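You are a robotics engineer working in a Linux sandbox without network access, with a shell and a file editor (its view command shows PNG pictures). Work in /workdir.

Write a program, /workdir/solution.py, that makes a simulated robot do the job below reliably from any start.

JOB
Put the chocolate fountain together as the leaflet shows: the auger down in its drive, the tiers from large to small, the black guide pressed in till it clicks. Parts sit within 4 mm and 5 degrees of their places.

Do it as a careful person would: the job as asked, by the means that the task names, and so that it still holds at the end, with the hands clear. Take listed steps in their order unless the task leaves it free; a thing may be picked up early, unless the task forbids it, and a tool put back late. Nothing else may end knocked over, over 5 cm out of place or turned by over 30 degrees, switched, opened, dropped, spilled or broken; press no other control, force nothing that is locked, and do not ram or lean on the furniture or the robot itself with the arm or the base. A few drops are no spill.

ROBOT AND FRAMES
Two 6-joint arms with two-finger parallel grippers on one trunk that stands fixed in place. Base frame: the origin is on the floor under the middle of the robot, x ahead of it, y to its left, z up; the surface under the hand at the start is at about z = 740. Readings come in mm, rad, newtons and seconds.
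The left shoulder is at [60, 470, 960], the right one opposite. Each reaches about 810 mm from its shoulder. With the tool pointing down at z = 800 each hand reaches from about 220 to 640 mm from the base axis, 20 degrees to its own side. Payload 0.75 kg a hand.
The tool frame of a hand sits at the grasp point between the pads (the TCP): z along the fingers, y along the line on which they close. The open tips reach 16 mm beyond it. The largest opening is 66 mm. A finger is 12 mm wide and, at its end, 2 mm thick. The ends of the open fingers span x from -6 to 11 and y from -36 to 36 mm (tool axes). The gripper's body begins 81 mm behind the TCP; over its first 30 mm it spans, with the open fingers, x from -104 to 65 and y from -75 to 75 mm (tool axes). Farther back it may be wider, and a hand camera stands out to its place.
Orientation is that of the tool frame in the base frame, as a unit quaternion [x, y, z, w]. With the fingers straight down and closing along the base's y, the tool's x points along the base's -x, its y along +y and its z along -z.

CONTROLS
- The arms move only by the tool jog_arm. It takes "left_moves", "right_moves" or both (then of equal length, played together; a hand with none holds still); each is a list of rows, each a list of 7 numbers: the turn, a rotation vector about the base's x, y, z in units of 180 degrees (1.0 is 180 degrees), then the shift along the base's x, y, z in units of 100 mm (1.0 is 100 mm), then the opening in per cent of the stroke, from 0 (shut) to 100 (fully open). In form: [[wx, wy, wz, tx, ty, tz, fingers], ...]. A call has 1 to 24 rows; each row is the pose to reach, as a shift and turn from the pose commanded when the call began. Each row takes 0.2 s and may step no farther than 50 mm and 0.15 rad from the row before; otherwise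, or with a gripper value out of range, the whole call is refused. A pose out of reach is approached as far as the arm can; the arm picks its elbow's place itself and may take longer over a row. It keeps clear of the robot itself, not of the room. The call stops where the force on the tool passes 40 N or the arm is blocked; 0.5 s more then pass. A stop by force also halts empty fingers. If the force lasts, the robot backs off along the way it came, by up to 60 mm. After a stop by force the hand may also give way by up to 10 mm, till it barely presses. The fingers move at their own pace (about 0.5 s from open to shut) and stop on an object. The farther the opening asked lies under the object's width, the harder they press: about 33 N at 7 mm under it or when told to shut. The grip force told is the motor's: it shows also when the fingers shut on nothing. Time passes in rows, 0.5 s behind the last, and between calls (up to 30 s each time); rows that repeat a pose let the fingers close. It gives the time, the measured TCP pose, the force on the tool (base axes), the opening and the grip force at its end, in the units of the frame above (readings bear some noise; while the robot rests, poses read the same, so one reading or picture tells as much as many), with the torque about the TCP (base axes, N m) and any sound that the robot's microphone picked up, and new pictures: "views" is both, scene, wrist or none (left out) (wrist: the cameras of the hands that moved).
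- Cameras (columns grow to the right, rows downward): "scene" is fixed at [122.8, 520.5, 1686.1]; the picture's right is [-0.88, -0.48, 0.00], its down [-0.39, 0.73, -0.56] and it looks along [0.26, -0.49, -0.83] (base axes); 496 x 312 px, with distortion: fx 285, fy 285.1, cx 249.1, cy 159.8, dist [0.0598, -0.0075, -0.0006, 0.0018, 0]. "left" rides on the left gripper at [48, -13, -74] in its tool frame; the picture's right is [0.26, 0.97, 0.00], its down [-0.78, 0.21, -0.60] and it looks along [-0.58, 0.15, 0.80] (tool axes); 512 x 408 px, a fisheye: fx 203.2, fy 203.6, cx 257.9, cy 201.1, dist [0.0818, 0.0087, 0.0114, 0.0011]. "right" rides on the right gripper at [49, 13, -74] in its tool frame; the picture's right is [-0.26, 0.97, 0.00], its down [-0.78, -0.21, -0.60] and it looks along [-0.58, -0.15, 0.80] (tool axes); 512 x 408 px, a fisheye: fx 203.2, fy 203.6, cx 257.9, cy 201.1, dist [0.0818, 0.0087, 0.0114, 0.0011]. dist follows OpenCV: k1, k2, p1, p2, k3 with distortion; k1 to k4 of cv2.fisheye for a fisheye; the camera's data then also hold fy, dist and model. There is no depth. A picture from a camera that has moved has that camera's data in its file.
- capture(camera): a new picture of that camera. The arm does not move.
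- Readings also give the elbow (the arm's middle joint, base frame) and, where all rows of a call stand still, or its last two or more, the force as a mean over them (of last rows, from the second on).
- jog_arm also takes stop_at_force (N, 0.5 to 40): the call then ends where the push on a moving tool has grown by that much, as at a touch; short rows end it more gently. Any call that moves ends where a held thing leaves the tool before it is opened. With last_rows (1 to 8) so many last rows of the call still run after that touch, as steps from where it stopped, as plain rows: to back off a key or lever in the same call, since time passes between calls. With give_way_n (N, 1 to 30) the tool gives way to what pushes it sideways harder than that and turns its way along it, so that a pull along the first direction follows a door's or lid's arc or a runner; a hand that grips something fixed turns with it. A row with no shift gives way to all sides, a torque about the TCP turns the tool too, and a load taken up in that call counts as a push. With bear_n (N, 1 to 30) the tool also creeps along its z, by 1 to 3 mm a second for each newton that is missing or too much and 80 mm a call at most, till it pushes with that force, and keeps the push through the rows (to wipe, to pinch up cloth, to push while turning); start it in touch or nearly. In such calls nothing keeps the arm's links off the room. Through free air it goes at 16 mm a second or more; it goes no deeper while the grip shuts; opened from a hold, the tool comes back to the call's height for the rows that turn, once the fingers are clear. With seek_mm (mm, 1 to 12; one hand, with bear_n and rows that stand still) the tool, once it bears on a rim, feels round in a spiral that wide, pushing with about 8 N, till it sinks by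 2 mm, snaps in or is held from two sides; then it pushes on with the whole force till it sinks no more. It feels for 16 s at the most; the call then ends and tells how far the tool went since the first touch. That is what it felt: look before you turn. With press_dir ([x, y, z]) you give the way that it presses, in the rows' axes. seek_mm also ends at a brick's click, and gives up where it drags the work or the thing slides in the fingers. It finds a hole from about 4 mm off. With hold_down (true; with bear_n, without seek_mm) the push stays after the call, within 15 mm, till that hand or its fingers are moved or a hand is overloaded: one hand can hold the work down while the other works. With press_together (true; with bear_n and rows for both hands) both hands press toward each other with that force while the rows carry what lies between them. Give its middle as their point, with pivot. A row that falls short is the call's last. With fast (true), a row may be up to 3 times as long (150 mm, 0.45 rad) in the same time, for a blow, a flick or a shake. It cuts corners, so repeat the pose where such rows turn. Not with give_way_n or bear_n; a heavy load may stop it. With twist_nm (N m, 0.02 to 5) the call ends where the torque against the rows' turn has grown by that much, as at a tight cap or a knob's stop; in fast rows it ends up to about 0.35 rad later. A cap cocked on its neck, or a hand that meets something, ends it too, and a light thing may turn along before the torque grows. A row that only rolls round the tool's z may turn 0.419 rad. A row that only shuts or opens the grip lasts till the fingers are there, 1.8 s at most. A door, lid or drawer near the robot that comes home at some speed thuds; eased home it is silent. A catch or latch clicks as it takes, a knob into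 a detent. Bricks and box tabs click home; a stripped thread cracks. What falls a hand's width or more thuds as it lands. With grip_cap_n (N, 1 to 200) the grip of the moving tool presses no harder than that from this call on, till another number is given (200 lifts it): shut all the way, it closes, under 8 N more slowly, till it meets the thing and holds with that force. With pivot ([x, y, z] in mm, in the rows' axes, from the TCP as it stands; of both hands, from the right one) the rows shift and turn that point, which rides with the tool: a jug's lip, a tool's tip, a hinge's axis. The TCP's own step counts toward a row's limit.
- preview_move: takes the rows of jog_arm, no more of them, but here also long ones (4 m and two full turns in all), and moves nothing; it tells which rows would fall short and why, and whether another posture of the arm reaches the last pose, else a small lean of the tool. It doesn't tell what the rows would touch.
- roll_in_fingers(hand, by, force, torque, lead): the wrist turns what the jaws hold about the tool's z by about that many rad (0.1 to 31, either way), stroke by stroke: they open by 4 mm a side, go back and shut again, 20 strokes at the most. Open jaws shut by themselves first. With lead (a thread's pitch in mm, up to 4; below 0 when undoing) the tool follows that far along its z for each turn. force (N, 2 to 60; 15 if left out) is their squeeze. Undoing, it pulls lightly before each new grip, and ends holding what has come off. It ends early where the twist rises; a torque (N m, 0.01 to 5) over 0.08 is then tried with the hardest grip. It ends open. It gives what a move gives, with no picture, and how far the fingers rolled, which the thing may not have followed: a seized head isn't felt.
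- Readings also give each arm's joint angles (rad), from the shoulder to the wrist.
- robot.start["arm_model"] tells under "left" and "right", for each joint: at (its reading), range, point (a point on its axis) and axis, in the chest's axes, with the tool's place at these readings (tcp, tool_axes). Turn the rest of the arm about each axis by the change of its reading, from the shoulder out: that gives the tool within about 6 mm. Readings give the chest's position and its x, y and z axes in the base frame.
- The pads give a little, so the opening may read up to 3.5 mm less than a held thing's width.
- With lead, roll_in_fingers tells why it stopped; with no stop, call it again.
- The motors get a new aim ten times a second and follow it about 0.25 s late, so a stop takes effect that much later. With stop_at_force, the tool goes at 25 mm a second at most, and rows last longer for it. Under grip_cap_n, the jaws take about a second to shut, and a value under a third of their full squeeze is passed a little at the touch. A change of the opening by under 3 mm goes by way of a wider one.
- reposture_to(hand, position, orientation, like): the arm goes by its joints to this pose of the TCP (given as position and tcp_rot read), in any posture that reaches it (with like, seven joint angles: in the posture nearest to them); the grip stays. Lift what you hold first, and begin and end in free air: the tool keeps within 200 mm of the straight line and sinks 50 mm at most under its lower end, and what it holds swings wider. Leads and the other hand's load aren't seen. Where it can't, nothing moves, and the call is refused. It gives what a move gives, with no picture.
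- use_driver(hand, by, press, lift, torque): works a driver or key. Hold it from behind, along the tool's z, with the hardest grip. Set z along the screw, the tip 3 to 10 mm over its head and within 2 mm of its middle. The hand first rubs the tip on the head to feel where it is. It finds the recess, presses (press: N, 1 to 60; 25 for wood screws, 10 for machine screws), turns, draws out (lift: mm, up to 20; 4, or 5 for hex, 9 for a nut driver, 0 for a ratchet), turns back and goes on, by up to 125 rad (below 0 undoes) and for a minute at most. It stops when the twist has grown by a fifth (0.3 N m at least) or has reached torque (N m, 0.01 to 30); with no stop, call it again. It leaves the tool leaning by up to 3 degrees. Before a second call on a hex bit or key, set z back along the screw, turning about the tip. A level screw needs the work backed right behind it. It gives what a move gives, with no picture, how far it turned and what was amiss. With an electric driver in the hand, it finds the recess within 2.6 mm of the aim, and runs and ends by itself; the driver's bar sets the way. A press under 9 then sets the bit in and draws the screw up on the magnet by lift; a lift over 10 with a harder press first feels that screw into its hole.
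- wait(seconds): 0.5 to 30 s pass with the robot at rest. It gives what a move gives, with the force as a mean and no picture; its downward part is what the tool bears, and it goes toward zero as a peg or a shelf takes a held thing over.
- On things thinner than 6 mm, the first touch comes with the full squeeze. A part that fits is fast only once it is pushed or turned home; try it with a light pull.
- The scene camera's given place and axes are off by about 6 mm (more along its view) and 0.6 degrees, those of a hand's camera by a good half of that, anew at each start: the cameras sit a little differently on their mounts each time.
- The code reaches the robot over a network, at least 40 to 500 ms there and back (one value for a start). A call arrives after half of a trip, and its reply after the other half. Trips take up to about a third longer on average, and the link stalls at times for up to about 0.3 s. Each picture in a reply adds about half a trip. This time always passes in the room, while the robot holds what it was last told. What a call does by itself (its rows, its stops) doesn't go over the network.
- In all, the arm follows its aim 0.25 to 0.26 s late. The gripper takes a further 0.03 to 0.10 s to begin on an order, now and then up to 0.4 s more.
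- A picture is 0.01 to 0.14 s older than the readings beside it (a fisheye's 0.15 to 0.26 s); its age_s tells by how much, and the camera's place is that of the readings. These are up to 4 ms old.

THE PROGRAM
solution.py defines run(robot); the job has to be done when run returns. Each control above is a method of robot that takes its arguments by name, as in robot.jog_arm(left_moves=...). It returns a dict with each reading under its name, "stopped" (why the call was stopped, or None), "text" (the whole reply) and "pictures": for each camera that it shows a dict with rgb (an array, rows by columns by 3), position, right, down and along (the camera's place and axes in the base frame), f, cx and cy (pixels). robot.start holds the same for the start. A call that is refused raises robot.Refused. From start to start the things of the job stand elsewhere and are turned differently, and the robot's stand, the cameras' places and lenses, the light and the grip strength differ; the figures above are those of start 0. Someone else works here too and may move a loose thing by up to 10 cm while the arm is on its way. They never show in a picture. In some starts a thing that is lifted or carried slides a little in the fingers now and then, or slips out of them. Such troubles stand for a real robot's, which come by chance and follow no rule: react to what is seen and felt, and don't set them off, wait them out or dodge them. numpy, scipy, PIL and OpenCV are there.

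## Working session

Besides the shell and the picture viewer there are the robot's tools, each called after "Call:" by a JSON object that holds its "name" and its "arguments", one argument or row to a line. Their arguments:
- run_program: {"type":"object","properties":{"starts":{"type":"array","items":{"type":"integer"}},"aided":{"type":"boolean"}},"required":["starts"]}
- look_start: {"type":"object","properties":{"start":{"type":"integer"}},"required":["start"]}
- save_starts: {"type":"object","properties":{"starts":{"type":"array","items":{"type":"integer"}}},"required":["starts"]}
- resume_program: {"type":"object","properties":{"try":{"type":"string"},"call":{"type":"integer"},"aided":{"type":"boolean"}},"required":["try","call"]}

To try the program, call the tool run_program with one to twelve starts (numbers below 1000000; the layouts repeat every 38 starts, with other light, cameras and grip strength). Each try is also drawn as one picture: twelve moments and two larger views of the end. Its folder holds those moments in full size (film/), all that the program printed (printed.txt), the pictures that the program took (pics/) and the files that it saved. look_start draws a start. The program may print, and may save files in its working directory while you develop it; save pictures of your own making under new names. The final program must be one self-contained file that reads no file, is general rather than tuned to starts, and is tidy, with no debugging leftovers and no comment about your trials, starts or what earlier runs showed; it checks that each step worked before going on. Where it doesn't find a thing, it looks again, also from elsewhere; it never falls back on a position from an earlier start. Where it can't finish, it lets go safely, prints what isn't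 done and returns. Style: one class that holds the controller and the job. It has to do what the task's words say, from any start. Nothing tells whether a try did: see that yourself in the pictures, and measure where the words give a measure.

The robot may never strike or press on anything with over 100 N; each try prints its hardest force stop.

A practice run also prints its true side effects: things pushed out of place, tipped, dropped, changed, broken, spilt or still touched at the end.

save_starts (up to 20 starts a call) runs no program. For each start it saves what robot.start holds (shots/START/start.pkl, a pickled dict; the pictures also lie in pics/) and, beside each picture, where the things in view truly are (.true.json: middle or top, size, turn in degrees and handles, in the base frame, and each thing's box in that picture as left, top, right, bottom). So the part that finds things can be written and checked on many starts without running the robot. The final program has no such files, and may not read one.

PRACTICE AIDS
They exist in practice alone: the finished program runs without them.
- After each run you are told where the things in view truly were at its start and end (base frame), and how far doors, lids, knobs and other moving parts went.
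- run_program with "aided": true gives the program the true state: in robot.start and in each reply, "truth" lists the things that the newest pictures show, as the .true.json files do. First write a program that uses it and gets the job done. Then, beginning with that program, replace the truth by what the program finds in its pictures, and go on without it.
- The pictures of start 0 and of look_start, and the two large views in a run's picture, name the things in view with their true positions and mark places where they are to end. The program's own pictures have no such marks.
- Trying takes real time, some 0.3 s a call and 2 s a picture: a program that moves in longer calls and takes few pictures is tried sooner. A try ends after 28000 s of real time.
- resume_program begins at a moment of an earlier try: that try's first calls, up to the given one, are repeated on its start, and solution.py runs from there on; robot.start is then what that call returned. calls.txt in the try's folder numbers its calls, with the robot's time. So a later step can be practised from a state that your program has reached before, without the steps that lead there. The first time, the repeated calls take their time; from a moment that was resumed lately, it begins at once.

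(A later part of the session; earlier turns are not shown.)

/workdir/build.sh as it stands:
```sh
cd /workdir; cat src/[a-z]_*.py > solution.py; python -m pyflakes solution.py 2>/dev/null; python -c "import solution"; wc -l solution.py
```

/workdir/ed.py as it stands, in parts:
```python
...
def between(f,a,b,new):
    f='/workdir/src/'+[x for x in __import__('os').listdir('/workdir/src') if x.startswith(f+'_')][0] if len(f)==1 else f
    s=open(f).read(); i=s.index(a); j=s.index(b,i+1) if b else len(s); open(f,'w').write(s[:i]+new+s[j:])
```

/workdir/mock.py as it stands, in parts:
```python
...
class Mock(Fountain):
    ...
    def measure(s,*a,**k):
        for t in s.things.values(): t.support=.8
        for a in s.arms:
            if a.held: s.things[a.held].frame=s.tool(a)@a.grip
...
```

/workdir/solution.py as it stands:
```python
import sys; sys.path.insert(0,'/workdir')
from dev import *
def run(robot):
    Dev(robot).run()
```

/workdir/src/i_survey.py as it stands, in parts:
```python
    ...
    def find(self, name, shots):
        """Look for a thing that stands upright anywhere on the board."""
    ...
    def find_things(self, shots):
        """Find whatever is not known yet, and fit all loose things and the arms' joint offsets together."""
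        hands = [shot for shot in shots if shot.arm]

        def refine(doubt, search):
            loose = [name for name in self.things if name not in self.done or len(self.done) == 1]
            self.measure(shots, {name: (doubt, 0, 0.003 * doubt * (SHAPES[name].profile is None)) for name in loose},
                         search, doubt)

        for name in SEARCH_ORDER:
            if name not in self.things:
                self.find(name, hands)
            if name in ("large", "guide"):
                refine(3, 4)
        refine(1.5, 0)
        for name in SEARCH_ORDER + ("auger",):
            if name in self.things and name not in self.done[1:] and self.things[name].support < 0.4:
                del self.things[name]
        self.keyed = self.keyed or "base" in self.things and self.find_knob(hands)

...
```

Call:
{"name": "run_program", "arguments": {
  "starts": [42,54,57,28,29,30,31,32,33,35,36,37],
  "aided": true
}}

```text
start 42: the program ran to its end; ended at 1027 s after 507 calls; force stops 0; side effects: none; picture: runs/027_start42/film.png
truly, at the start (base frame, mm): fountain base middle [518.0, 103.0, 802.0], turned -90.0 degrees; fountain basin middle [489.0, 417.0, 773.0], turned -139.0 degrees; fountain column middle [608.0, -53.0, 846.0], turned 167.0 degrees; fountain auger middle [510.0, -212.0, 861.0], turned -90.0 degrees; large tier middle [353.0, -225.0, 775.0], turned 169.0 degrees; middle tier middle [359.0, -64.0, 772.0], turned 2.0 degrees; small tier middle [339.0, 96.0, 771.0], turned -83.0 degrees; fountain crown middle [292.0, 436.0, 768.0], turned 74.0 degrees; auger guide middle [543.0, -13.0, 771.0], turned -18.0 degrees; auger holder middle [510.0, -212.0, 776.0], turned -90.0 degrees; walnut serving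 board middle [438.0, 104.0, 747.0], turned -90.0 degrees; fountain leaflet middle [757.0, -27.0, 873.0], turned -89.0 degrees
truly, at the end (base frame, mm): fountain base middle [518.0, 103.0, 802.0], turned -90.0 degrees; fountain basin middle [524.0, 103.0, 848.0], turned -157.0 degrees; fountain column middle [524.0, 103.0, 924.0], turned -175.0 degrees; large tier middle [525.0, 103.0, 903.0], turned -176.0 degrees; middle tier middle [524.0, 103.0, 945.0], turned 16.0 degrees; small tier middle [524.0, 103.0, 984.0], turned -143.0 degrees; fountain crown middle [524.0, 103.0, 1019.0], turned -21.0 degrees; auger guide middle [524.0, 107.0, 1031.0], turned 93.0 degrees; auger holder middle [512.0, -212.0, 776.0], turned -91.0 degrees
The fountain is assembled and its guide has clicked.

start 54: the program ran to its end; ended at 844 s after 483 calls; force stops 0; side effects: none; picture: runs/027_start54/film.png
truly, at the start (base frame, mm): fountain base middle [589.0, -73.0, 802.0], turned 176.0 degrees; fountain basin middle [582.0, 232.0, 773.0], turned 177.0 degrees; fountain column middle [652.0, -299.0, 846.0], turned 39.0 degrees; fountain auger middle [573.0, -316.0, 861.0], turned -88.0 degrees; large tier middle [400.0, -374.0, 775.0], turned 71.0 degrees; middle tier middle [419.0, -158.0, 772.0], turned -88.0 degrees; small tier middle [413.0, 139.0, 771.0], turned -17.0 degrees; fountain crown middle [385.0, 289.0, 768.0], turned -172.0 degrees; auger guide middle [395.0, 30.0, 771.0], turned 24.0 degrees; auger holder middle [573.0, -316.0, 776.0], turned -88.0 degrees; walnut serving board middle [490.0, -4.0, 747.0], turned -88.0 degrees
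truly, at the end (base frame, mm): fountain base middle [589.0, -73.0, 802.0], turned 176.0 degrees; fountain basin middle [589.0, -78.0, 848.0], turned -169.0 degrees; fountain column middle [589.0, -79.0, 924.0], turned 34.0 degrees; large tier middle [589.0, -78.0, 903.0], turned 148.0 degrees; middle tier middle [589.0, -79.0, 945.0], turned -132.0 degrees; small tier middle [590.0, -79.0, 984.0], turned -45.0 degrees; fountain crown middle [589.0, -79.0, 1019.0], turned 161.0 degrees; auger guide middle [592.0, -77.0, 1031.0], turned 29.0 degrees; auger holder middle [572.0, -317.0, 776.0], turned -89.0 degrees
The fountain is assembled and its guide has clicked.

start 57: the program ran to its end; ended at 746 s after 429 calls; force stops 0; side effects: none; picture: runs/027_start57/film.png
truly, at the start (base frame, mm): fountain base middle [525.0, 72.0, 802.0], turned -88.0 degrees; fountain basin middle [488.0, 286.0, 773.0], turned -88.0 degrees; fountain column middle [613.0, -48.0, 846.0], turned 88.0 degrees; fountain auger middle [531.0, -243.0, 861.0], turned -88.0 degrees; large tier middle [332.0, -244.0, 775.0], turned 177.0 degrees; middle tier middle [316.0, -56.0, 772.0], turned -132.0 degrees; small tier middle [336.0, 196.0, 771.0], turned -88.0 degrees; fountain crown middle [353.0, 95.0, 768.0], turned 55.0 degrees; auger guide middle [279.0, 102.0, 771.0], turned -135.0 degrees; auger holder middle [531.0, -243.0, 776.0], turned -88.0 degrees; walnut serving board middle [445.0, 69.0, 747.0], turned -88.0 degrees
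truly, at the end (base frame, mm): fountain base middle [525.0, 72.0, 802.0], turned -88.0 degrees; fountain basin middle [531.0, 72.0, 848.0], turned -91.0 degrees; fountain column middle [530.0, 72.0, 924.0], turned 104.0 degrees; large tier middle [531.0, 72.0, 903.0], turned -85.0 degrees; middle tier middle [531.0, 72.0, 945.0], turned -109.0 degrees; small tier middle [531.0, 71.0, 984.0], turned -20.0 degrees; fountain crown middle [531.0, 71.0, 1019.0], turned 72.0 degrees; auger guide middle [530.0, 68.0, 1031.0], turned -94.0 degrees; auger holder middle [531.0, -243.0, 776.0], turned -88.0 degrees
The fountain is assembled and its guide has clicked.

start 28: the program ran to its end; ended at 1312 s after 668 calls; force stops 0; side effects: none; picture: runs/027_start28/film.png
truly, at the start (base frame, mm): fountain base middle [551.0, -52.0, 802.0], turned 172.0 degrees; fountain basin middle [571.0, 241.0, 773.0], turned 94.0 degrees; fountain column middle [634.0, -225.0, 846.0], turned -47.0 degrees; fountain auger middle [538.0, -313.0, 861.0], turned -91.0 degrees; large tier middle [422.0, -313.0, 775.0], turned -1.0 degrees; middle tier middle [351.0, -144.0, 772.0], turned 36.0 degrees; small tier middle [342.0, 98.0, 771.0], turned -37.0 degrees; fountain crown middle [362.0, 251.0, 768.0], turned -91.0 degrees; auger guide middle [377.0, 337.0, 771.0], turned -137.0 degrees; walnut serving board middle [471.0, 4.0, 747.0], turned -91.0 degrees; auger holder middle [538.0, -313.0, 776.0], turned -91.0 degrees
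truly, at the end (base frame, mm): fountain base middle [551.0, -52.0, 802.0], turned 172.0 degrees; fountain basin middle [551.0, -58.0, 848.0], turned 94.0 degrees; fountain column middle [551.0, -57.0, 924.0], turned -17.0 degrees; fountain auger middle [551.0, -57.0, 940.0], turned -70.0 degrees; large tier middle [551.0, -57.0, 903.0], turned 60.0 degrees; middle tier middle [370.0, -145.0, 772.0], turned 52.0 degrees; small tier middle [342.0, 98.0, 771.0], turned -37.0 degrees; fountain crown middle [362.0, 251.0, 768.0], turned -91.0 degrees; auger guide middle [377.0, 337.0, 771.0], turned -137.0 degrees; auger holder middle [538.0, -313.0, 776.0], turned -91.0 degrees
middle: the right arm was stopped: stopped in row 11 (right hand): the held thing left the tool; the commanded pose is now the measured one
middle: the middle or the base is nowhere to be seen
middle: the middle or the base is nowhere to be seen
middle: the middle or the base is nowhere to be seen
middle: the middle or the base is nowhere to be seen
middle: the middle or the base is nowhere to be seen
middle: the middle or the base is nowhere to be seen
Not fitted: middle, small, crown, guide

start 29: the program ran to its end; ended at 951 s after 501 calls; force stops 0; side effects: none; picture: runs/027_start29/film.png
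truly, at the start (base frame, mm): fountain base middle [551.0, 103.0, 802.0], turned -89.0 degrees; fountain basin middle [551.0, 340.0, 773.0], turned 100.0 degrees; fountain column middle [356.0, 61.0, 846.0], turned 168.0 degrees; fountain auger middle [552.0, -212.0, 861.0], turned -89.0 degrees; large tier middle [377.0, -245.0, 775.0], turned -76.0 degrees; middle tier middle [376.0, -82.0, 772.0], turned 8.0 degrees; small tier middle [359.0, 205.0, 771.0], turned -14.0 degrees; fountain crown middle [315.0, 422.0, 768.0], turned -65.0 degrees; auger guide middle [419.0, 119.0, 771.0], turned -114.0 degrees; walnut serving board middle [471.0, 102.0, 747.0], turned -89.0 degrees; auger holder middle [552.0, -212.0, 776.0], turned -89.0 degrees
truly, at the end (base frame, mm): fountain base middle [551.0, 103.0, 802.0], turned -89.0 degrees; fountain basin middle [556.0, 103.0, 848.0], turned 89.0 degrees; fountain column middle [557.0, 102.0, 924.0], turned -156.0 degrees; large tier middle [557.0, 102.0, 903.0], turned -135.0 degrees; middle tier middle [557.0, 103.0, 945.0], turned 25.0 degrees; small tier middle [557.0, 102.0, 984.0], turned 54.0 degrees; fountain crown middle [556.0, 102.0, 1019.0], turned -19.0 degrees; auger guide middle [554.0, 100.0, 1031.0], turned -143.0 degrees
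The fountain is assembled and its guide has clicked.

start 30: the program ran to its end; ended at 1050 s after 506 calls; force stops 0; side effects: none; picture: runs/027_start30/film.png
truly, at the start (base frame, mm): fountain base middle [596.0, 138.0, 802.0], turned -102.0 degrees; fountain basin middle [416.0, 499.0, 773.0], turned 70.0 degrees; fountain column middle [440.0, 150.0, 846.0], turned 147.0 degrees; fountain auger middle [538.0, -128.0, 861.0], turned -91.0 degrees; large tier middle [340.0, -160.0, 775.0], turned 85.0 degrees; middle tier middle [338.0, 21.0, 772.0], turned 24.0 degrees; small tier middle [331.0, 295.0, 771.0], turned -13.0 degrees; fountain crown middle [435.0, 234.0, 768.0], turned 23.0 degrees; auger guide middle [364.0, 156.0, 771.0], turned 95.0 degrees; auger holder middle [538.0, -128.0, 776.0], turned -91.0 degrees; walnut serving board middle [469.0, 189.0, 747.0], turned -91.0 degrees
truly, at the end (base frame, mm): fountain base middle [596.0, 138.0, 802.0], turned -102.0 degrees; fountain basin middle [601.0, 136.0, 848.0], turned 69.0 degrees; fountain column middle [602.0, 136.0, 924.0], turned 129.0 degrees; large tier middle [602.0, 136.0, 903.0], turned 112.0 degrees; middle tier middle [602.0, 136.0, 945.0], turned 88.0 degrees; small tier middle [603.0, 136.0, 984.0], turned 62.0 degrees; fountain crown middle [602.0, 136.0, 1019.0], turned 73.0 degrees; auger guide middle [604.0, 139.0, 1031.0], turned 62.0 degrees
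small: the small is not where it was expected
The fountain is assembled and its guide has clicked.

start 31: the program ran to its end; ended at 861 s after 473 calls; force stops 0; side effects: none; picture: runs/027_start31/film.png
truly, at the start (base frame, mm): fountain base middle [515.0, 82.0, 802.0], turned 1.0 degrees; fountain basin middle [526.0, 407.0, 773.0], turned 10.0 degrees; fountain column middle [595.0, -53.0, 846.0], turned -22.0 degrees; fountain auger middle [522.0, -153.0, 861.0], turned -88.0 degrees; large tier middle [334.0, -228.0, 775.0], turned 84.0 degrees; middle tier middle [306.0, 19.0, 772.0], turned -120.0 degrees; small tier middle [292.0, 229.0, 771.0], turned -50.0 degrees; fountain crown middle [287.0, 458.0, 768.0], turned 19.0 degrees; auger guide middle [393.0, 221.0, 771.0], turned 66.0 degrees; auger holder middle [522.0, -153.0, 776.0], turned -88.0 degrees; walnut serving board middle [435.0, 159.0, 747.0], turned -88.0 degrees
truly, at the end (base frame, mm): fountain base middle [515.0, 82.0, 802.0], turned 1.0 degrees; fountain basin middle [515.0, 87.0, 848.0], turned -9.0 degrees; fountain column middle [516.0, 87.0, 924.0], turned -57.0 degrees; large tier middle [516.0, 87.0, 903.0], turned 128.0 degrees; middle tier middle [516.0, 87.0, 945.0], turned -114.0 degrees; small tier middle [516.0, 87.0, 984.0], turned 42.0 degrees; fountain crown middle [516.0, 87.0, 1019.0], turned -77.0 degrees; auger guide middle [514.0, 90.0, 1031.0], turned 113.0 degrees
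The fountain is assembled and its guide has clicked.

start 32: the program ran to its end; ended at 875 s after 442 calls; force stops 0; side effects: none; picture: runs/027_start32/film.png
truly, at the start (base frame, mm): fountain base middle [579.0, -28.0, 802.0], turned -106.0 degrees; fountain basin middle [561.0, 302.0, 773.0], turned 121.0 degrees; fountain column middle [602.0, -175.0, 846.0], turned -135.0 degrees; fountain auger middle [548.0, -255.0, 861.0], turned -90.0 degrees; large tier middle [363.0, -339.0, 775.0], turned -11.0 degrees; middle tier middle [394.0, -59.0, 772.0], turned 98.0 degrees; small tier middle [336.0, 137.0, 771.0], turned -9.0 degrees; fountain crown middle [315.0, 340.0, 768.0], turned 78.0 degrees; auger guide middle [480.0, -221.0, 771.0], turned -31.0 degrees; walnut serving board middle [473.0, 60.0, 747.0], turned -90.0 degrees; auger holder middle [548.0, -255.0, 776.0], turned -90.0 degrees
truly, at the end (base frame, mm): fountain base middle [579.0, -27.0, 802.0], turned -106.0 degrees; fountain basin middle [584.0, -29.0, 848.0], turned 62.0 degrees; fountain column middle [584.0, -29.0, 924.0], turned -98.0 degrees; large tier middle [584.0, -28.0, 903.0], turned -62.0 degrees; middle tier middle [584.0, -28.0, 945.0], turned 59.0 degrees; small tier middle [584.0, -29.0, 984.0], turned -39.0 degrees; fountain crown middle [584.0, -28.0, 1019.0], turned 161.0 degrees; auger guide middle [587.0, -27.0, 1031.0], turned 20.0 degrees; auger holder middle [549.0, -254.0, 776.0], turned -90.0 degrees
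The fountain is assembled and its guide has clicked.

start 33: the program ran to its end; ended at 995 s after 515 calls; force stops 0; side effects: none; picture: runs/027_start33/film.png
truly, at the start (base frame, mm): fountain base middle [580.0, -2.0, 802.0], turned 137.0 degrees; fountain basin middle [570.0, 249.0, 773.0], turned -81.0 degrees; fountain column middle [643.0, -201.0, 846.0], turned -83.0 degrees; fountain auger middle [550.0, -238.0, 861.0], turned -89.0 degrees; large tier middle [352.0, -333.0, 772.0], turned -10.0 degrees; middle tier middle [371.0, -110.0, 772.0], turned 107.0 degrees; small tier middle [321.0, 170.0, 771.0], turned -100.0 degrees; fountain crown middle [356.0, 386.0, 768.0], turned -4.0 degrees; auger guide middle [409.0, 63.0, 771.0], turned 147.0 degrees; walnut serving board middle [467.0, 75.0, 747.0], turned -89.0 degrees; auger holder middle [550.0, -238.0, 776.0], turned -89.0 degrees
truly, at the end (base frame, mm): fountain base middle [580.0, -2.0, 802.0], turned 137.0 degrees; fountain basin middle [576.0, -6.0, 848.0], turned -124.0 degrees; fountain column middle [577.0, -6.0, 924.0], turned -97.0 degrees; fountain auger middle [577.0, -5.0, 940.0], turned -43.0 degrees; large tier middle [352.0, -333.0, 772.0], turned -10.0 degrees; middle tier middle [371.0, -110.0, 772.0], turned 107.0 degrees; small tier middle [321.0, 170.0, 771.0], turned -100.0 degrees; fountain crown middle [356.0, 386.0, 768.0], turned -4.0 degrees; auger guide middle [409.0, 63.0, 771.0], turned 147.0 degrees
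large: the large is not where it was expected
large: the large is not where it was expected
large: the large is not where it was expected
large: the large or the base is nowhere to be seen
large: the large or the base is nowhere to be seen
large: the large or the base is nowhere to be seen
large: the large or the base is nowhere to be seen
Not fitted: large, middle, small, crown, guide

start 35: the program ran to its end; ended at 751 s after 429 calls; force stops 0; side effects: none; picture: runs/027_start35/film.png
truly, at the start (base frame, mm): fountain base middle [503.0, 60.0, 802.0], turned -90.0 degrees; fountain basin middle [526.0, 321.0, 773.0], turned 73.0 degrees; fountain column middle [582.0, -177.0, 846.0], turned 61.0 degrees; fountain auger middle [498.0, -255.0, 861.0], turned -90.0 degrees; large tier middle [361.0, -337.0, 775.0], turned 160.0 degrees; middle tier middle [348.0, -92.0, 772.0], turned -90.0 degrees; small tier middle [301.0, 213.0, 771.0], turned 69.0 degrees; fountain crown middle [286.0, 346.0, 768.0], turned -81.0 degrees; auger guide middle [375.0, 29.0, 771.0], turned 59.0 degrees; walnut serving board middle [423.0, 60.0, 747.0], turned -90.0 degrees; auger holder middle [498.0, -255.0, 776.0], turned -90.0 degrees
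truly, at the end (base frame, mm): fountain base middle [503.0, 60.0, 802.0], turned -90.0 degrees; fountain basin middle [509.0, 60.0, 848.0], turned 57.0 degrees; fountain column middle [508.0, 60.0, 924.0], turned 114.0 degrees; large tier middle [508.0, 60.0, 903.0], turned 115.0 degrees; middle tier middle [509.0, 59.0, 945.0], turned -75.0 degrees; small tier middle [509.0, 59.0, 984.0], turned 138.0 degrees; fountain crown middle [508.0, 59.0, 1019.0], turned -29.0 degrees; auger guide middle [511.0, 62.0, 1031.0], turned 37.0 degrees; auger holder middle [498.0, -255.0, 776.0], turned -90.0 degrees
The fountain is assembled and its guide has clicked.

start 36: the program ran to its end; ended at 994 s after 522 calls; force stops 0; side effects: none; picture: runs/027_start36/film.png
truly, at the start (base frame, mm): fountain base middle [537.0, 96.0, 802.0], turned -90.0 degrees; fountain basin middle [557.0, 369.0, 773.0], turned -95.0 degrees; fountain column middle [625.0, -251.0, 846.0], turned 65.0 degrees; fountain auger middle [532.0, -218.0, 861.0], turned -90.0 degrees; large tier middle [357.0, -289.0, 775.0], turned -136.0 degrees; middle tier middle [502.0, -90.0, 772.0], turned -139.0 degrees; small tier middle [323.0, 235.0, 771.0], turned 114.0 degrees; fountain crown middle [359.0, 434.0, 768.0], turned -71.0 degrees; auger guide middle [358.0, 137.0, 771.0], turned -11.0 degrees; walnut serving board middle [457.0, 96.0, 747.0], turned -90.0 degrees; auger holder middle [532.0, -219.0, 776.0], turned -90.0 degrees
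truly, at the end (base frame, mm): fountain base middle [537.0, 96.0, 802.0], turned -90.0 degrees; fountain basin middle [543.0, 96.0, 848.0], turned -103.0 degrees; fountain column middle [543.0, 96.0, 924.0], turned 70.0 degrees; large tier middle [543.0, 96.0, 903.0], turned -114.0 degrees; middle tier middle [544.0, 96.0, 945.0], turned -109.0 degrees; small tier middle [543.0, 96.0, 984.0], turned -175.0 degrees; fountain crown middle [543.0, 96.0, 1019.0], turned -175.0 degrees; auger guide middle [545.0, 93.0, 1031.0], turned -56.0 degrees; auger holder middle [532.0, -219.0, 776.0], turned -90.0 degrees
basin: the basin is not where it was expected
The fountain is assembled and its guide has clicked.

start 37: the program ran to its end; ended at 771 s after 453 calls; force stops 0; side effects: none; picture: runs/027_start37/film.png
truly, at the start (base frame, mm): fountain base middle [540.0, 50.0, 802.0], turned -90.0 degrees; fountain basin middle [533.0, 316.0, 773.0], turned -136.0 degrees; fountain column middle [610.0, -90.0, 846.0], turned 171.0 degrees; fountain auger middle [533.0, -265.0, 861.0], turned -90.0 degrees; large tier middle [388.0, -264.0, 775.0], turned -90.0 degrees; middle tier middle [384.0, -101.0, 772.0], turned -90.0 degrees; small tier middle [318.0, 170.0, 771.0], turned -42.0 degrees; fountain crown middle [317.0, 289.0, 768.0], turned 94.0 degrees; auger guide middle [502.0, -105.0, 771.0], turned -105.0 degrees; walnut serving board middle [460.0, 50.0, 747.0], turned -90.0 degrees; auger holder middle [533.0, -265.0, 776.0], turned -90.0 degrees
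truly, at the end (base frame, mm): fountain base middle [540.0, 50.0, 802.0], turned -90.0 degrees; fountain basin middle [546.0, 49.0, 848.0], turned -138.0 degrees; fountain column middle [546.0, 50.0, 924.0], turned -166.0 degrees; large tier middle [545.0, 50.0, 903.0], turned -30.0 degrees; middle tier middle [546.0, 49.0, 945.0], turned -75.0 degrees; small tier middle [546.0, 50.0, 984.0], turned 40.0 degrees; fountain crown middle [546.0, 50.0, 1019.0], turned 160.0 degrees; auger guide middle [547.0, 47.0, 1031.0], turned -72.0 degrees; auger holder middle [533.0, -265.0, 776.0], turned -90.0 degrees
The fountain is assembled and its guide has clicked.
```

```bash
cd /workdir && python summ.py 027 && grep -n -A14 "TROUBLE middle" runs/027_start28/log.txt | cut -c1-260 | head -70
```

```text
28 S1 L bas829 | R col832 | R aug837 | R lar883 | R 
    !middle the right arm was stopped: the held thing left the tool
    S4['base'] 
    !middle the middle or the base is nowhere to be seen
    S7['base'] 
    !middle the middle or the base is nowhere to be seen
    S10['base'] 
    !middle the middle or the base is nowhere to be seen
    S13['base'] 
    !middle the middle or the base is nowhere to be seen
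    S16['base'] 
    !middle the middle or the base is nowhere to be seen
    S19['base'] 
    !middle the middle or the base is nowhere to be seen
    
    !middle FAILED
    ['wall 555 cpu 33']
29 S1 L bas829 | L col832 | R L aug837 | R L lar883 | L mid927 | L sma967 | L cro1005 | L <snap> gui1014 | ['wall 939 cpu 60']
30 S1 boar16 base16 basi17 hold13 auge13 colu14 smal14 crow15 guid15 L bas829 | L col832 | L aug837 | L lar883 | L mid927 | L 
    !small the small is not where it was expected
    S2 boar15 base15 basi15 larg15 auge16 colu15 midd15 smal15 crow14 guid15 L sma967 | L cro1005 | L <snap> gui1014 | ['wall 1017 cpu 64']
31 S1 L bas829 | L col832 | L aug837 | R L lar883 | L mid927 | L sma967 | L cro1005 | L <snap> gui1014 | ['wall 829 cpu 54']
32 S1 L bas829 | R col832 | R aug837 | R lar883 | R mid927 | R sma967 | L cro1005 | R <snap> gui1014 | ['wall 857 cpu 51']
33 S1 larg19 L bas829 | R col832 | R aug837 | R 
    !large the large is not where it was expected
    S2 larg19 R 
    !large the large is not where it was expected
    S3 larg19 R 
    !large the large is not where it was expected
    S6['base'] larg19 
    !large the large or the base is nowhere to be seen
    S9['base'] larg19 
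    !large the large or the base is nowhere to be seen
    S12['base'] larg19 
    !large the large or the base is nowhere to be seen
    S15['base'] larg19 
    !large the large or the base is nowhere to be seen
    
    !large FAILED
    ['wall 403 cpu 29']
35 S1 L bas829 | R col832 | R aug837 | R lar883 | L mid927 | L sma967 | L cro1005 | L <snap> gui1014 | ['wall 792 cpu 53']
36 S1 L 
    !basin the basin is not where it was expected
    S2 L bas829 | R col832 | R L aug837 | R L lar883 | L mid927 | L sma967 | L cro1005 | L <snap> gui1014 | ['wall 922 cpu 74']
37 S1 L bas829 | R col832 | R aug837 | R lar883 | L mid927 | L sma967 | L cro1005 | R <snap> gui1014 | ['wall 850 cpu 50']
42 S1 L bas829 | R col832 | R L aug837 | R L lar883 | L mid927 | L sma967 | L cro1005 | R L <snap> gui1014 | ['wall 974 cpu 63']
54 S1 L bas829 | R col832 | R aug837 | R lar883 | R mid927 | R sma967 | L R cro1005 | R <snap> gui1014 | ['wall 871 cpu 53']
57 S1 L bas829 | R col832 | R aug837 | R lar883 | L mid927 | L sma967 | L cro1005 | L <snap> gui1014 | ['wall 780 cpu 49']
132:TROUBLE middle the right arm was stopped: stopped in row 11 (right hand): the held thing left the tool; the commanded pose is now the measured one
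133-recover middle 277
134-  look 44 board 0.94/368 d[0.2 1.9 0. ] tilt[0. 0.]
135-  look 45 board 0.86/510 d[-0.  0.  0.] tilt[0. 0.]
136-  look 46 board 0.86/481 d[-0. -0.  0.] tilt[0. 0.]
137-  look 47 board 0.88/1360 d[-1.1 -2.2  0. ] tilt[0. 0.]
138-  look 48 board 0.89/1359 d[-0.2 -0.6  0. ] tilt[0. 0.]
139-  look 49 board 0.89/1358 d[0.  0.1 0. ] tilt[0. 0.]
140-  look 50 board 0.89/1357 d[-0.1  0.1  0. ] tilt[0. 0.] holder 0.78/408 d[-0.2  0.3  0. ] tilt[0. 0.]
141-  look 51 board 0.89/1358 d[0. 0. 0.] tilt[0. 0.] holder 0.78/408 d[0. 0. 0.] tilt[0. 0.]
142-  look 52 board 0.94/353 d[1.2 2.3 0. ] tilt[0. 0.]
143-  look 53 board 0.83/495 d[0. 0. 0.] tilt[0. 0.]
144-  look 54 board 0.85/488 d[-0.  0.  0.] tilt[0. 0.]
145-  look 55 board 0.88/1339 d[-0.6  1.9  0. ] tilt[0. 0.]
146-  look 56 board 0.88/1327 d[-0.5 -4.3  0. ] tilt[0. 0.]
--
159:TROUBLE middle the middle or the base is nowhere to be seen
160-recover middle 344
161-  look 68 board 0.94/368 d[1.2 4.4 0. ] tilt[0. 0.]
162-  look 69 board 0.86/519 d[-0. -0.  0.] tilt[0. 0.]
163-  look 70 board 0.87/480 d[ 0. -0.  0.] tilt[0. 0.]
164-  look 71 board 0.89/1370 d[-0.2 -2.1  0. ] tilt[0. 0.]
165-  look 72 board 0.89/1369 d[-1.  -2.3  0. ] tilt[0. 0.]
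166-  look 73 board 0.88/1370 d[-0.1  0.3  0. ] tilt[0. 0.]
167-  look 74 board 0.89/1368 d[0.1 0.1 0. ] tilt[0. 0.] holder 0.77/408 d[0.1 0.2 0. ] tilt[0. 0.]
168-  look 75 board 0.89/1367 d[0.  0.1 0. ] tilt[0. 0.] holder 0.77/408 d[-0.   0.1  0. ] tilt[0. 0.]
169-  look 76 board 0.93/360 d[0.5 1.9 0. ] tilt[0. 0.]
170-  look 77 board 0.85/434 d[0.1 0.  0. ] tilt[0. 0.]
171-  look 78 board 0.89/429 d[ 0. -0.  0.] tilt[0. 0.]
172-  look 79 board 0.89/1224 d[1.5 0.2 0. ] tilt[0. 0.]
173-  look 80 board 0.89/1224 d[-2.  -2.2  0. ] tilt[0. 0.]
--
186:TROUBLE middle the middle or the base is nowhere to be seen
187-recover middle 408
188-  look 92 board 0.94/367 d[1.2 3.7 0. ] tilt[0. 0.]
189-  look 93 board 0.86/522 d[ 0. -0.  0.] tilt[0. 0.]
190-  look 94 board 0.86/482 d[ 0. -0.  0.] tilt[0. 0.]
191-  look 95 board 0.88/1372 d[ 1.  -2.5  0. ] tilt[0. 0.]
192-  look 96 board 0.88/1368 d[-2.  -1.9  0. ] tilt[0. 0.]
193-  look 97 board 0.89/1366 d[-0.2  0.1  0. ] tilt[0. 0.]
194-  look 98 board 0.89/1368 d[-0.   0.2  0. ] tilt[0. 0.] holder 0.77/408 d[0.1 0.4 0. ] tilt[0. 0.]
195-  look 99 board 0.89/1367 d[0. 0. 0.] tilt[0. 0.] holder 0.77/408 d[0.1 0.  0. ] tilt[0. 0.]
196-  look 100 board 0.94/355 d[1.7 2.8 0. ] tilt[0. 0.]
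197-  look 101 board 0.85/462 d[ 0. -0.  0.] tilt[0. 0.]
198-  look 102 board 0.92/436 d[ 0. -0.  0.] tilt[0. 0.]
199-  look 103 board 0.90/1256 d[ 0.2 -1.7  0. ] tilt[0. 0.]
200-  look 104 board 0.91/1255 d[-1.9 -1.2  0. ] tilt[0. 0.]
--
213:TROUBLE middle the middle or the base is nowhere to be seen
214-recover middle 472
215-  look 116 board 0.93/367 d[1.6 4.3 0. ] tilt[0. 0.]
216-  look 117 board 0.88/518 d[ 0. -0.  0.] tilt[0. 0.]
217-  look 118 board 0.86/482 d[ 0. -0.  0.] tilt[0. 0.]
218-  look 119 board 0.89/1371 d[ 0.6 -2.9  0. ] tilt[0. 0.]
219-  look 120 board 0.88/1369 d[-1.7 -1.8  0. ] tilt[0. 0.]
220-  look 121 board 0.88/1369 d[-0.   0.1  0. ] tilt[0. 0.]
221-  look 122 board 0.88/1371 d[-0.   0.3  0. ] tilt[0. 0.] holder 0.78/408 d[0.  0.5 0. ] tilt[0. 0.]
222-  look 123 board 0.88/1370 d[-0.   0.1  0. ] tilt[0. 0.] holder 0.78/408 d[-0.   0.1  0. ] tilt[0. 0.]
223-  look 124 board 0.93/373 d[0.4 2.  0. ] tilt[0. 0.]
224-  look 125 board 0.82/565 d[0. 0. 0.] tilt[0. 0.]
225-  look 126 board 0.85/427 d[-0. -0.  0.] tilt[0. 0.]
226-  look 127 board 0.86/1367 d[ 0.3 -0.   0. ] tilt[0. 0.]
227-  look 128 board 0.90/1362 d[-0.5 -2.1  0. ] tilt[0. 0.]
--
240:TROUBLE middle the middle or the base is nowhere to be seen
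241-recover middle 537
242-  look 140 board 0.94/368 d[1.3 4.3 0. ] tilt[0. 0.]
243-  look 141 board 0.83/520 d[-0. -0.  0.] tilt[0. 0.]
244-  look 142 board 0.86/483 d[ 0. -0.  0.] tilt[0. 0.]
245-  look 143 board 0.87/1372 d[ 0.2 -2.3  0. ] tilt[0. 0.]
```

View /workdir/runs/027_start28/film.png

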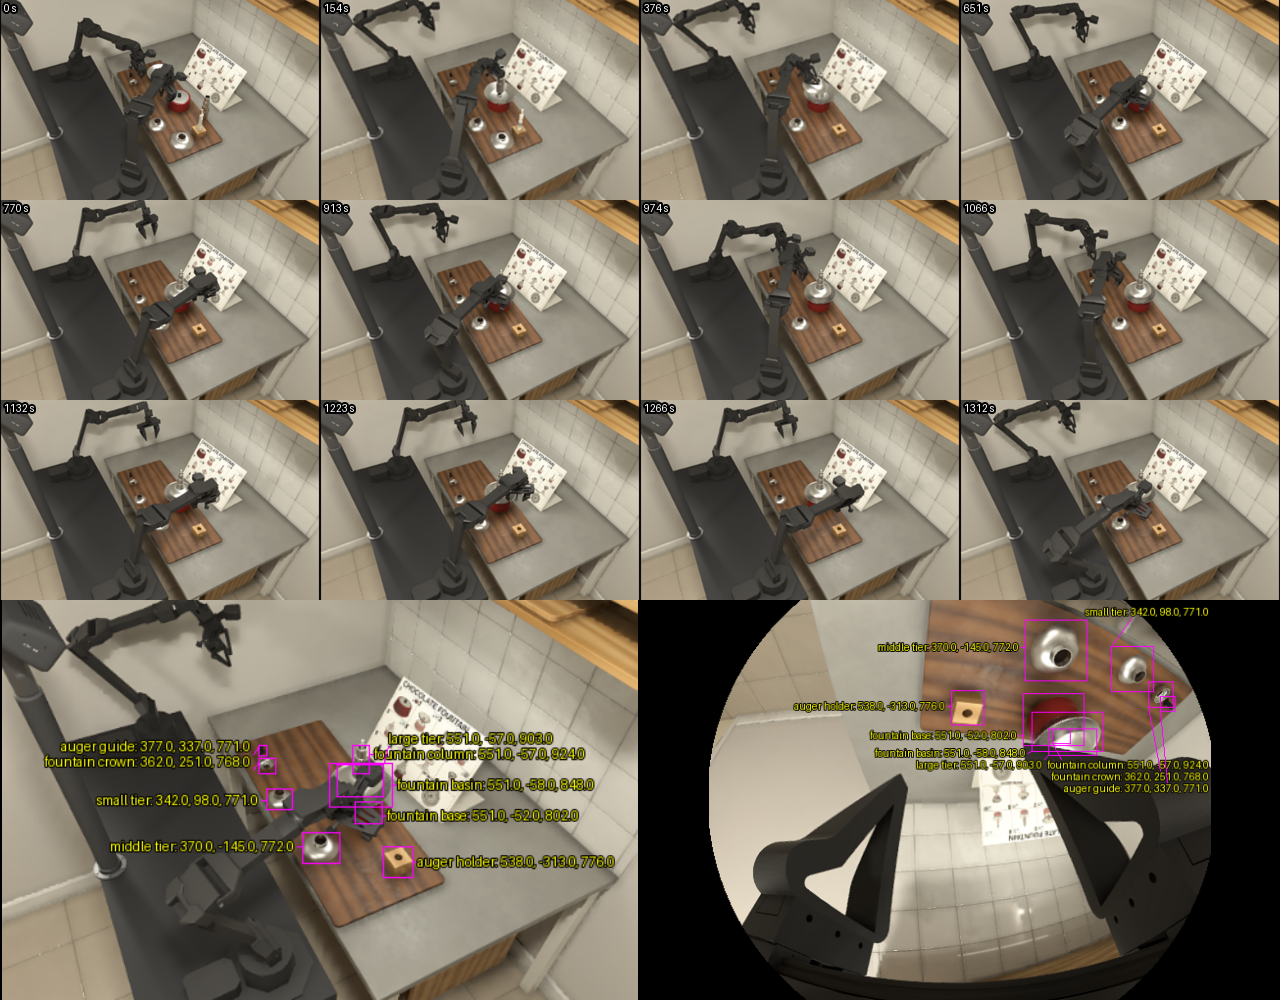

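```bash
cd /workdir && cat ed.py && python - <<'E'
from ed import *
between('i','''        hands = [shot for shot in shots if shot.arm]
''','''        self.keyed = self.keyed or''','''        hands = [shot for shot in shots if shot.arm]
        fixed = self.done if len(self.done) > 1 else []

        def refine(doubt, search):
            self.measure(shots, {name: (doubt, 0, 0.003 * doubt * (SHAPES[name].profile is None))
                                 for name in self.things if name not in fixed}, search, doubt)

        for name in SEARCH_ORDER:
            if name not in self.things:
                self.find(name, hands)
            if name in ("large", "guide"):
                refine(3, 4)
        refine(1.5, 0)
        self.things = {name: thing for name, thing in self.things.items()
                       if name in fixed + ["board"] or thing.support > 0.4}
''')
E
sed -n 62,90p src/i_survey.py; sh build.sh
```

```text
def sub(f,a,b,n=1):
    f='/workdir/src/'+[x for x in __import__('os').listdir('/workdir/src') if x.startswith(f+'_')][0] if len(f)==1 else f
    s=open(f).read(); assert a in s,(f,a); open(f,'w').write(s.replace(a,b) if n==0 else s.replace(a,b,n))
def between(f,a,b,new):
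    f='/workdir/src/'+[x for x in __import__('os').listdir('/workdir/src') if x.startswith(f+'_')][0] if len(f)==1 else f
    s=open(f).read(); i=s.index(a); j=s.index(b,i+1) if b else len(s); open(f,'w').write(s[:i]+new+s[j:])
        base.frame = pose((knob.frame @ inverse(KNOB_PLACE))[:3, :3], base.frame[:3, 3])
        return knob.support > 0.4 and knob.count > 8

    def find_things(self, shots):
        """Find whatever is not known yet, and fit all loose things and the arms' joint offsets together."""
        hands = [shot for shot in shots if shot.arm]
        fixed = self.done if len(self.done) > 1 else []

        def refine(doubt, search):
            self.measure(shots, {name: (doubt, 0, 0.003 * doubt * (SHAPES[name].profile is None))
                                 for name in self.things if name not in fixed}, search, doubt)

        for name in SEARCH_ORDER:
            if name not in self.things:
                self.find(name, hands)
            if name in ("large", "guide"):
                refine(3, 4)
        refine(1.5, 0)
        self.things = {name: thing for name, thing in self.things.items()
                       if name in fixed + ["board"] or thing.support > 0.4}
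        self.keyed = self.keyed or "base" in self.things and self.find_knob(hands)

    def survey(self):
        """Find all things that are not assembled yet, and look again from elsewhere while any is missing."""
        self.keep_out = (OVER_BOARD,)
        self.things = {name: thing for name, thing in self.things.items() if name in self.done + ["board"]}
        for attempt in range(3):
            shots = self.look_round(min(attempt, 1))
            if self.fit_board(shots):
1407 solution.py
```

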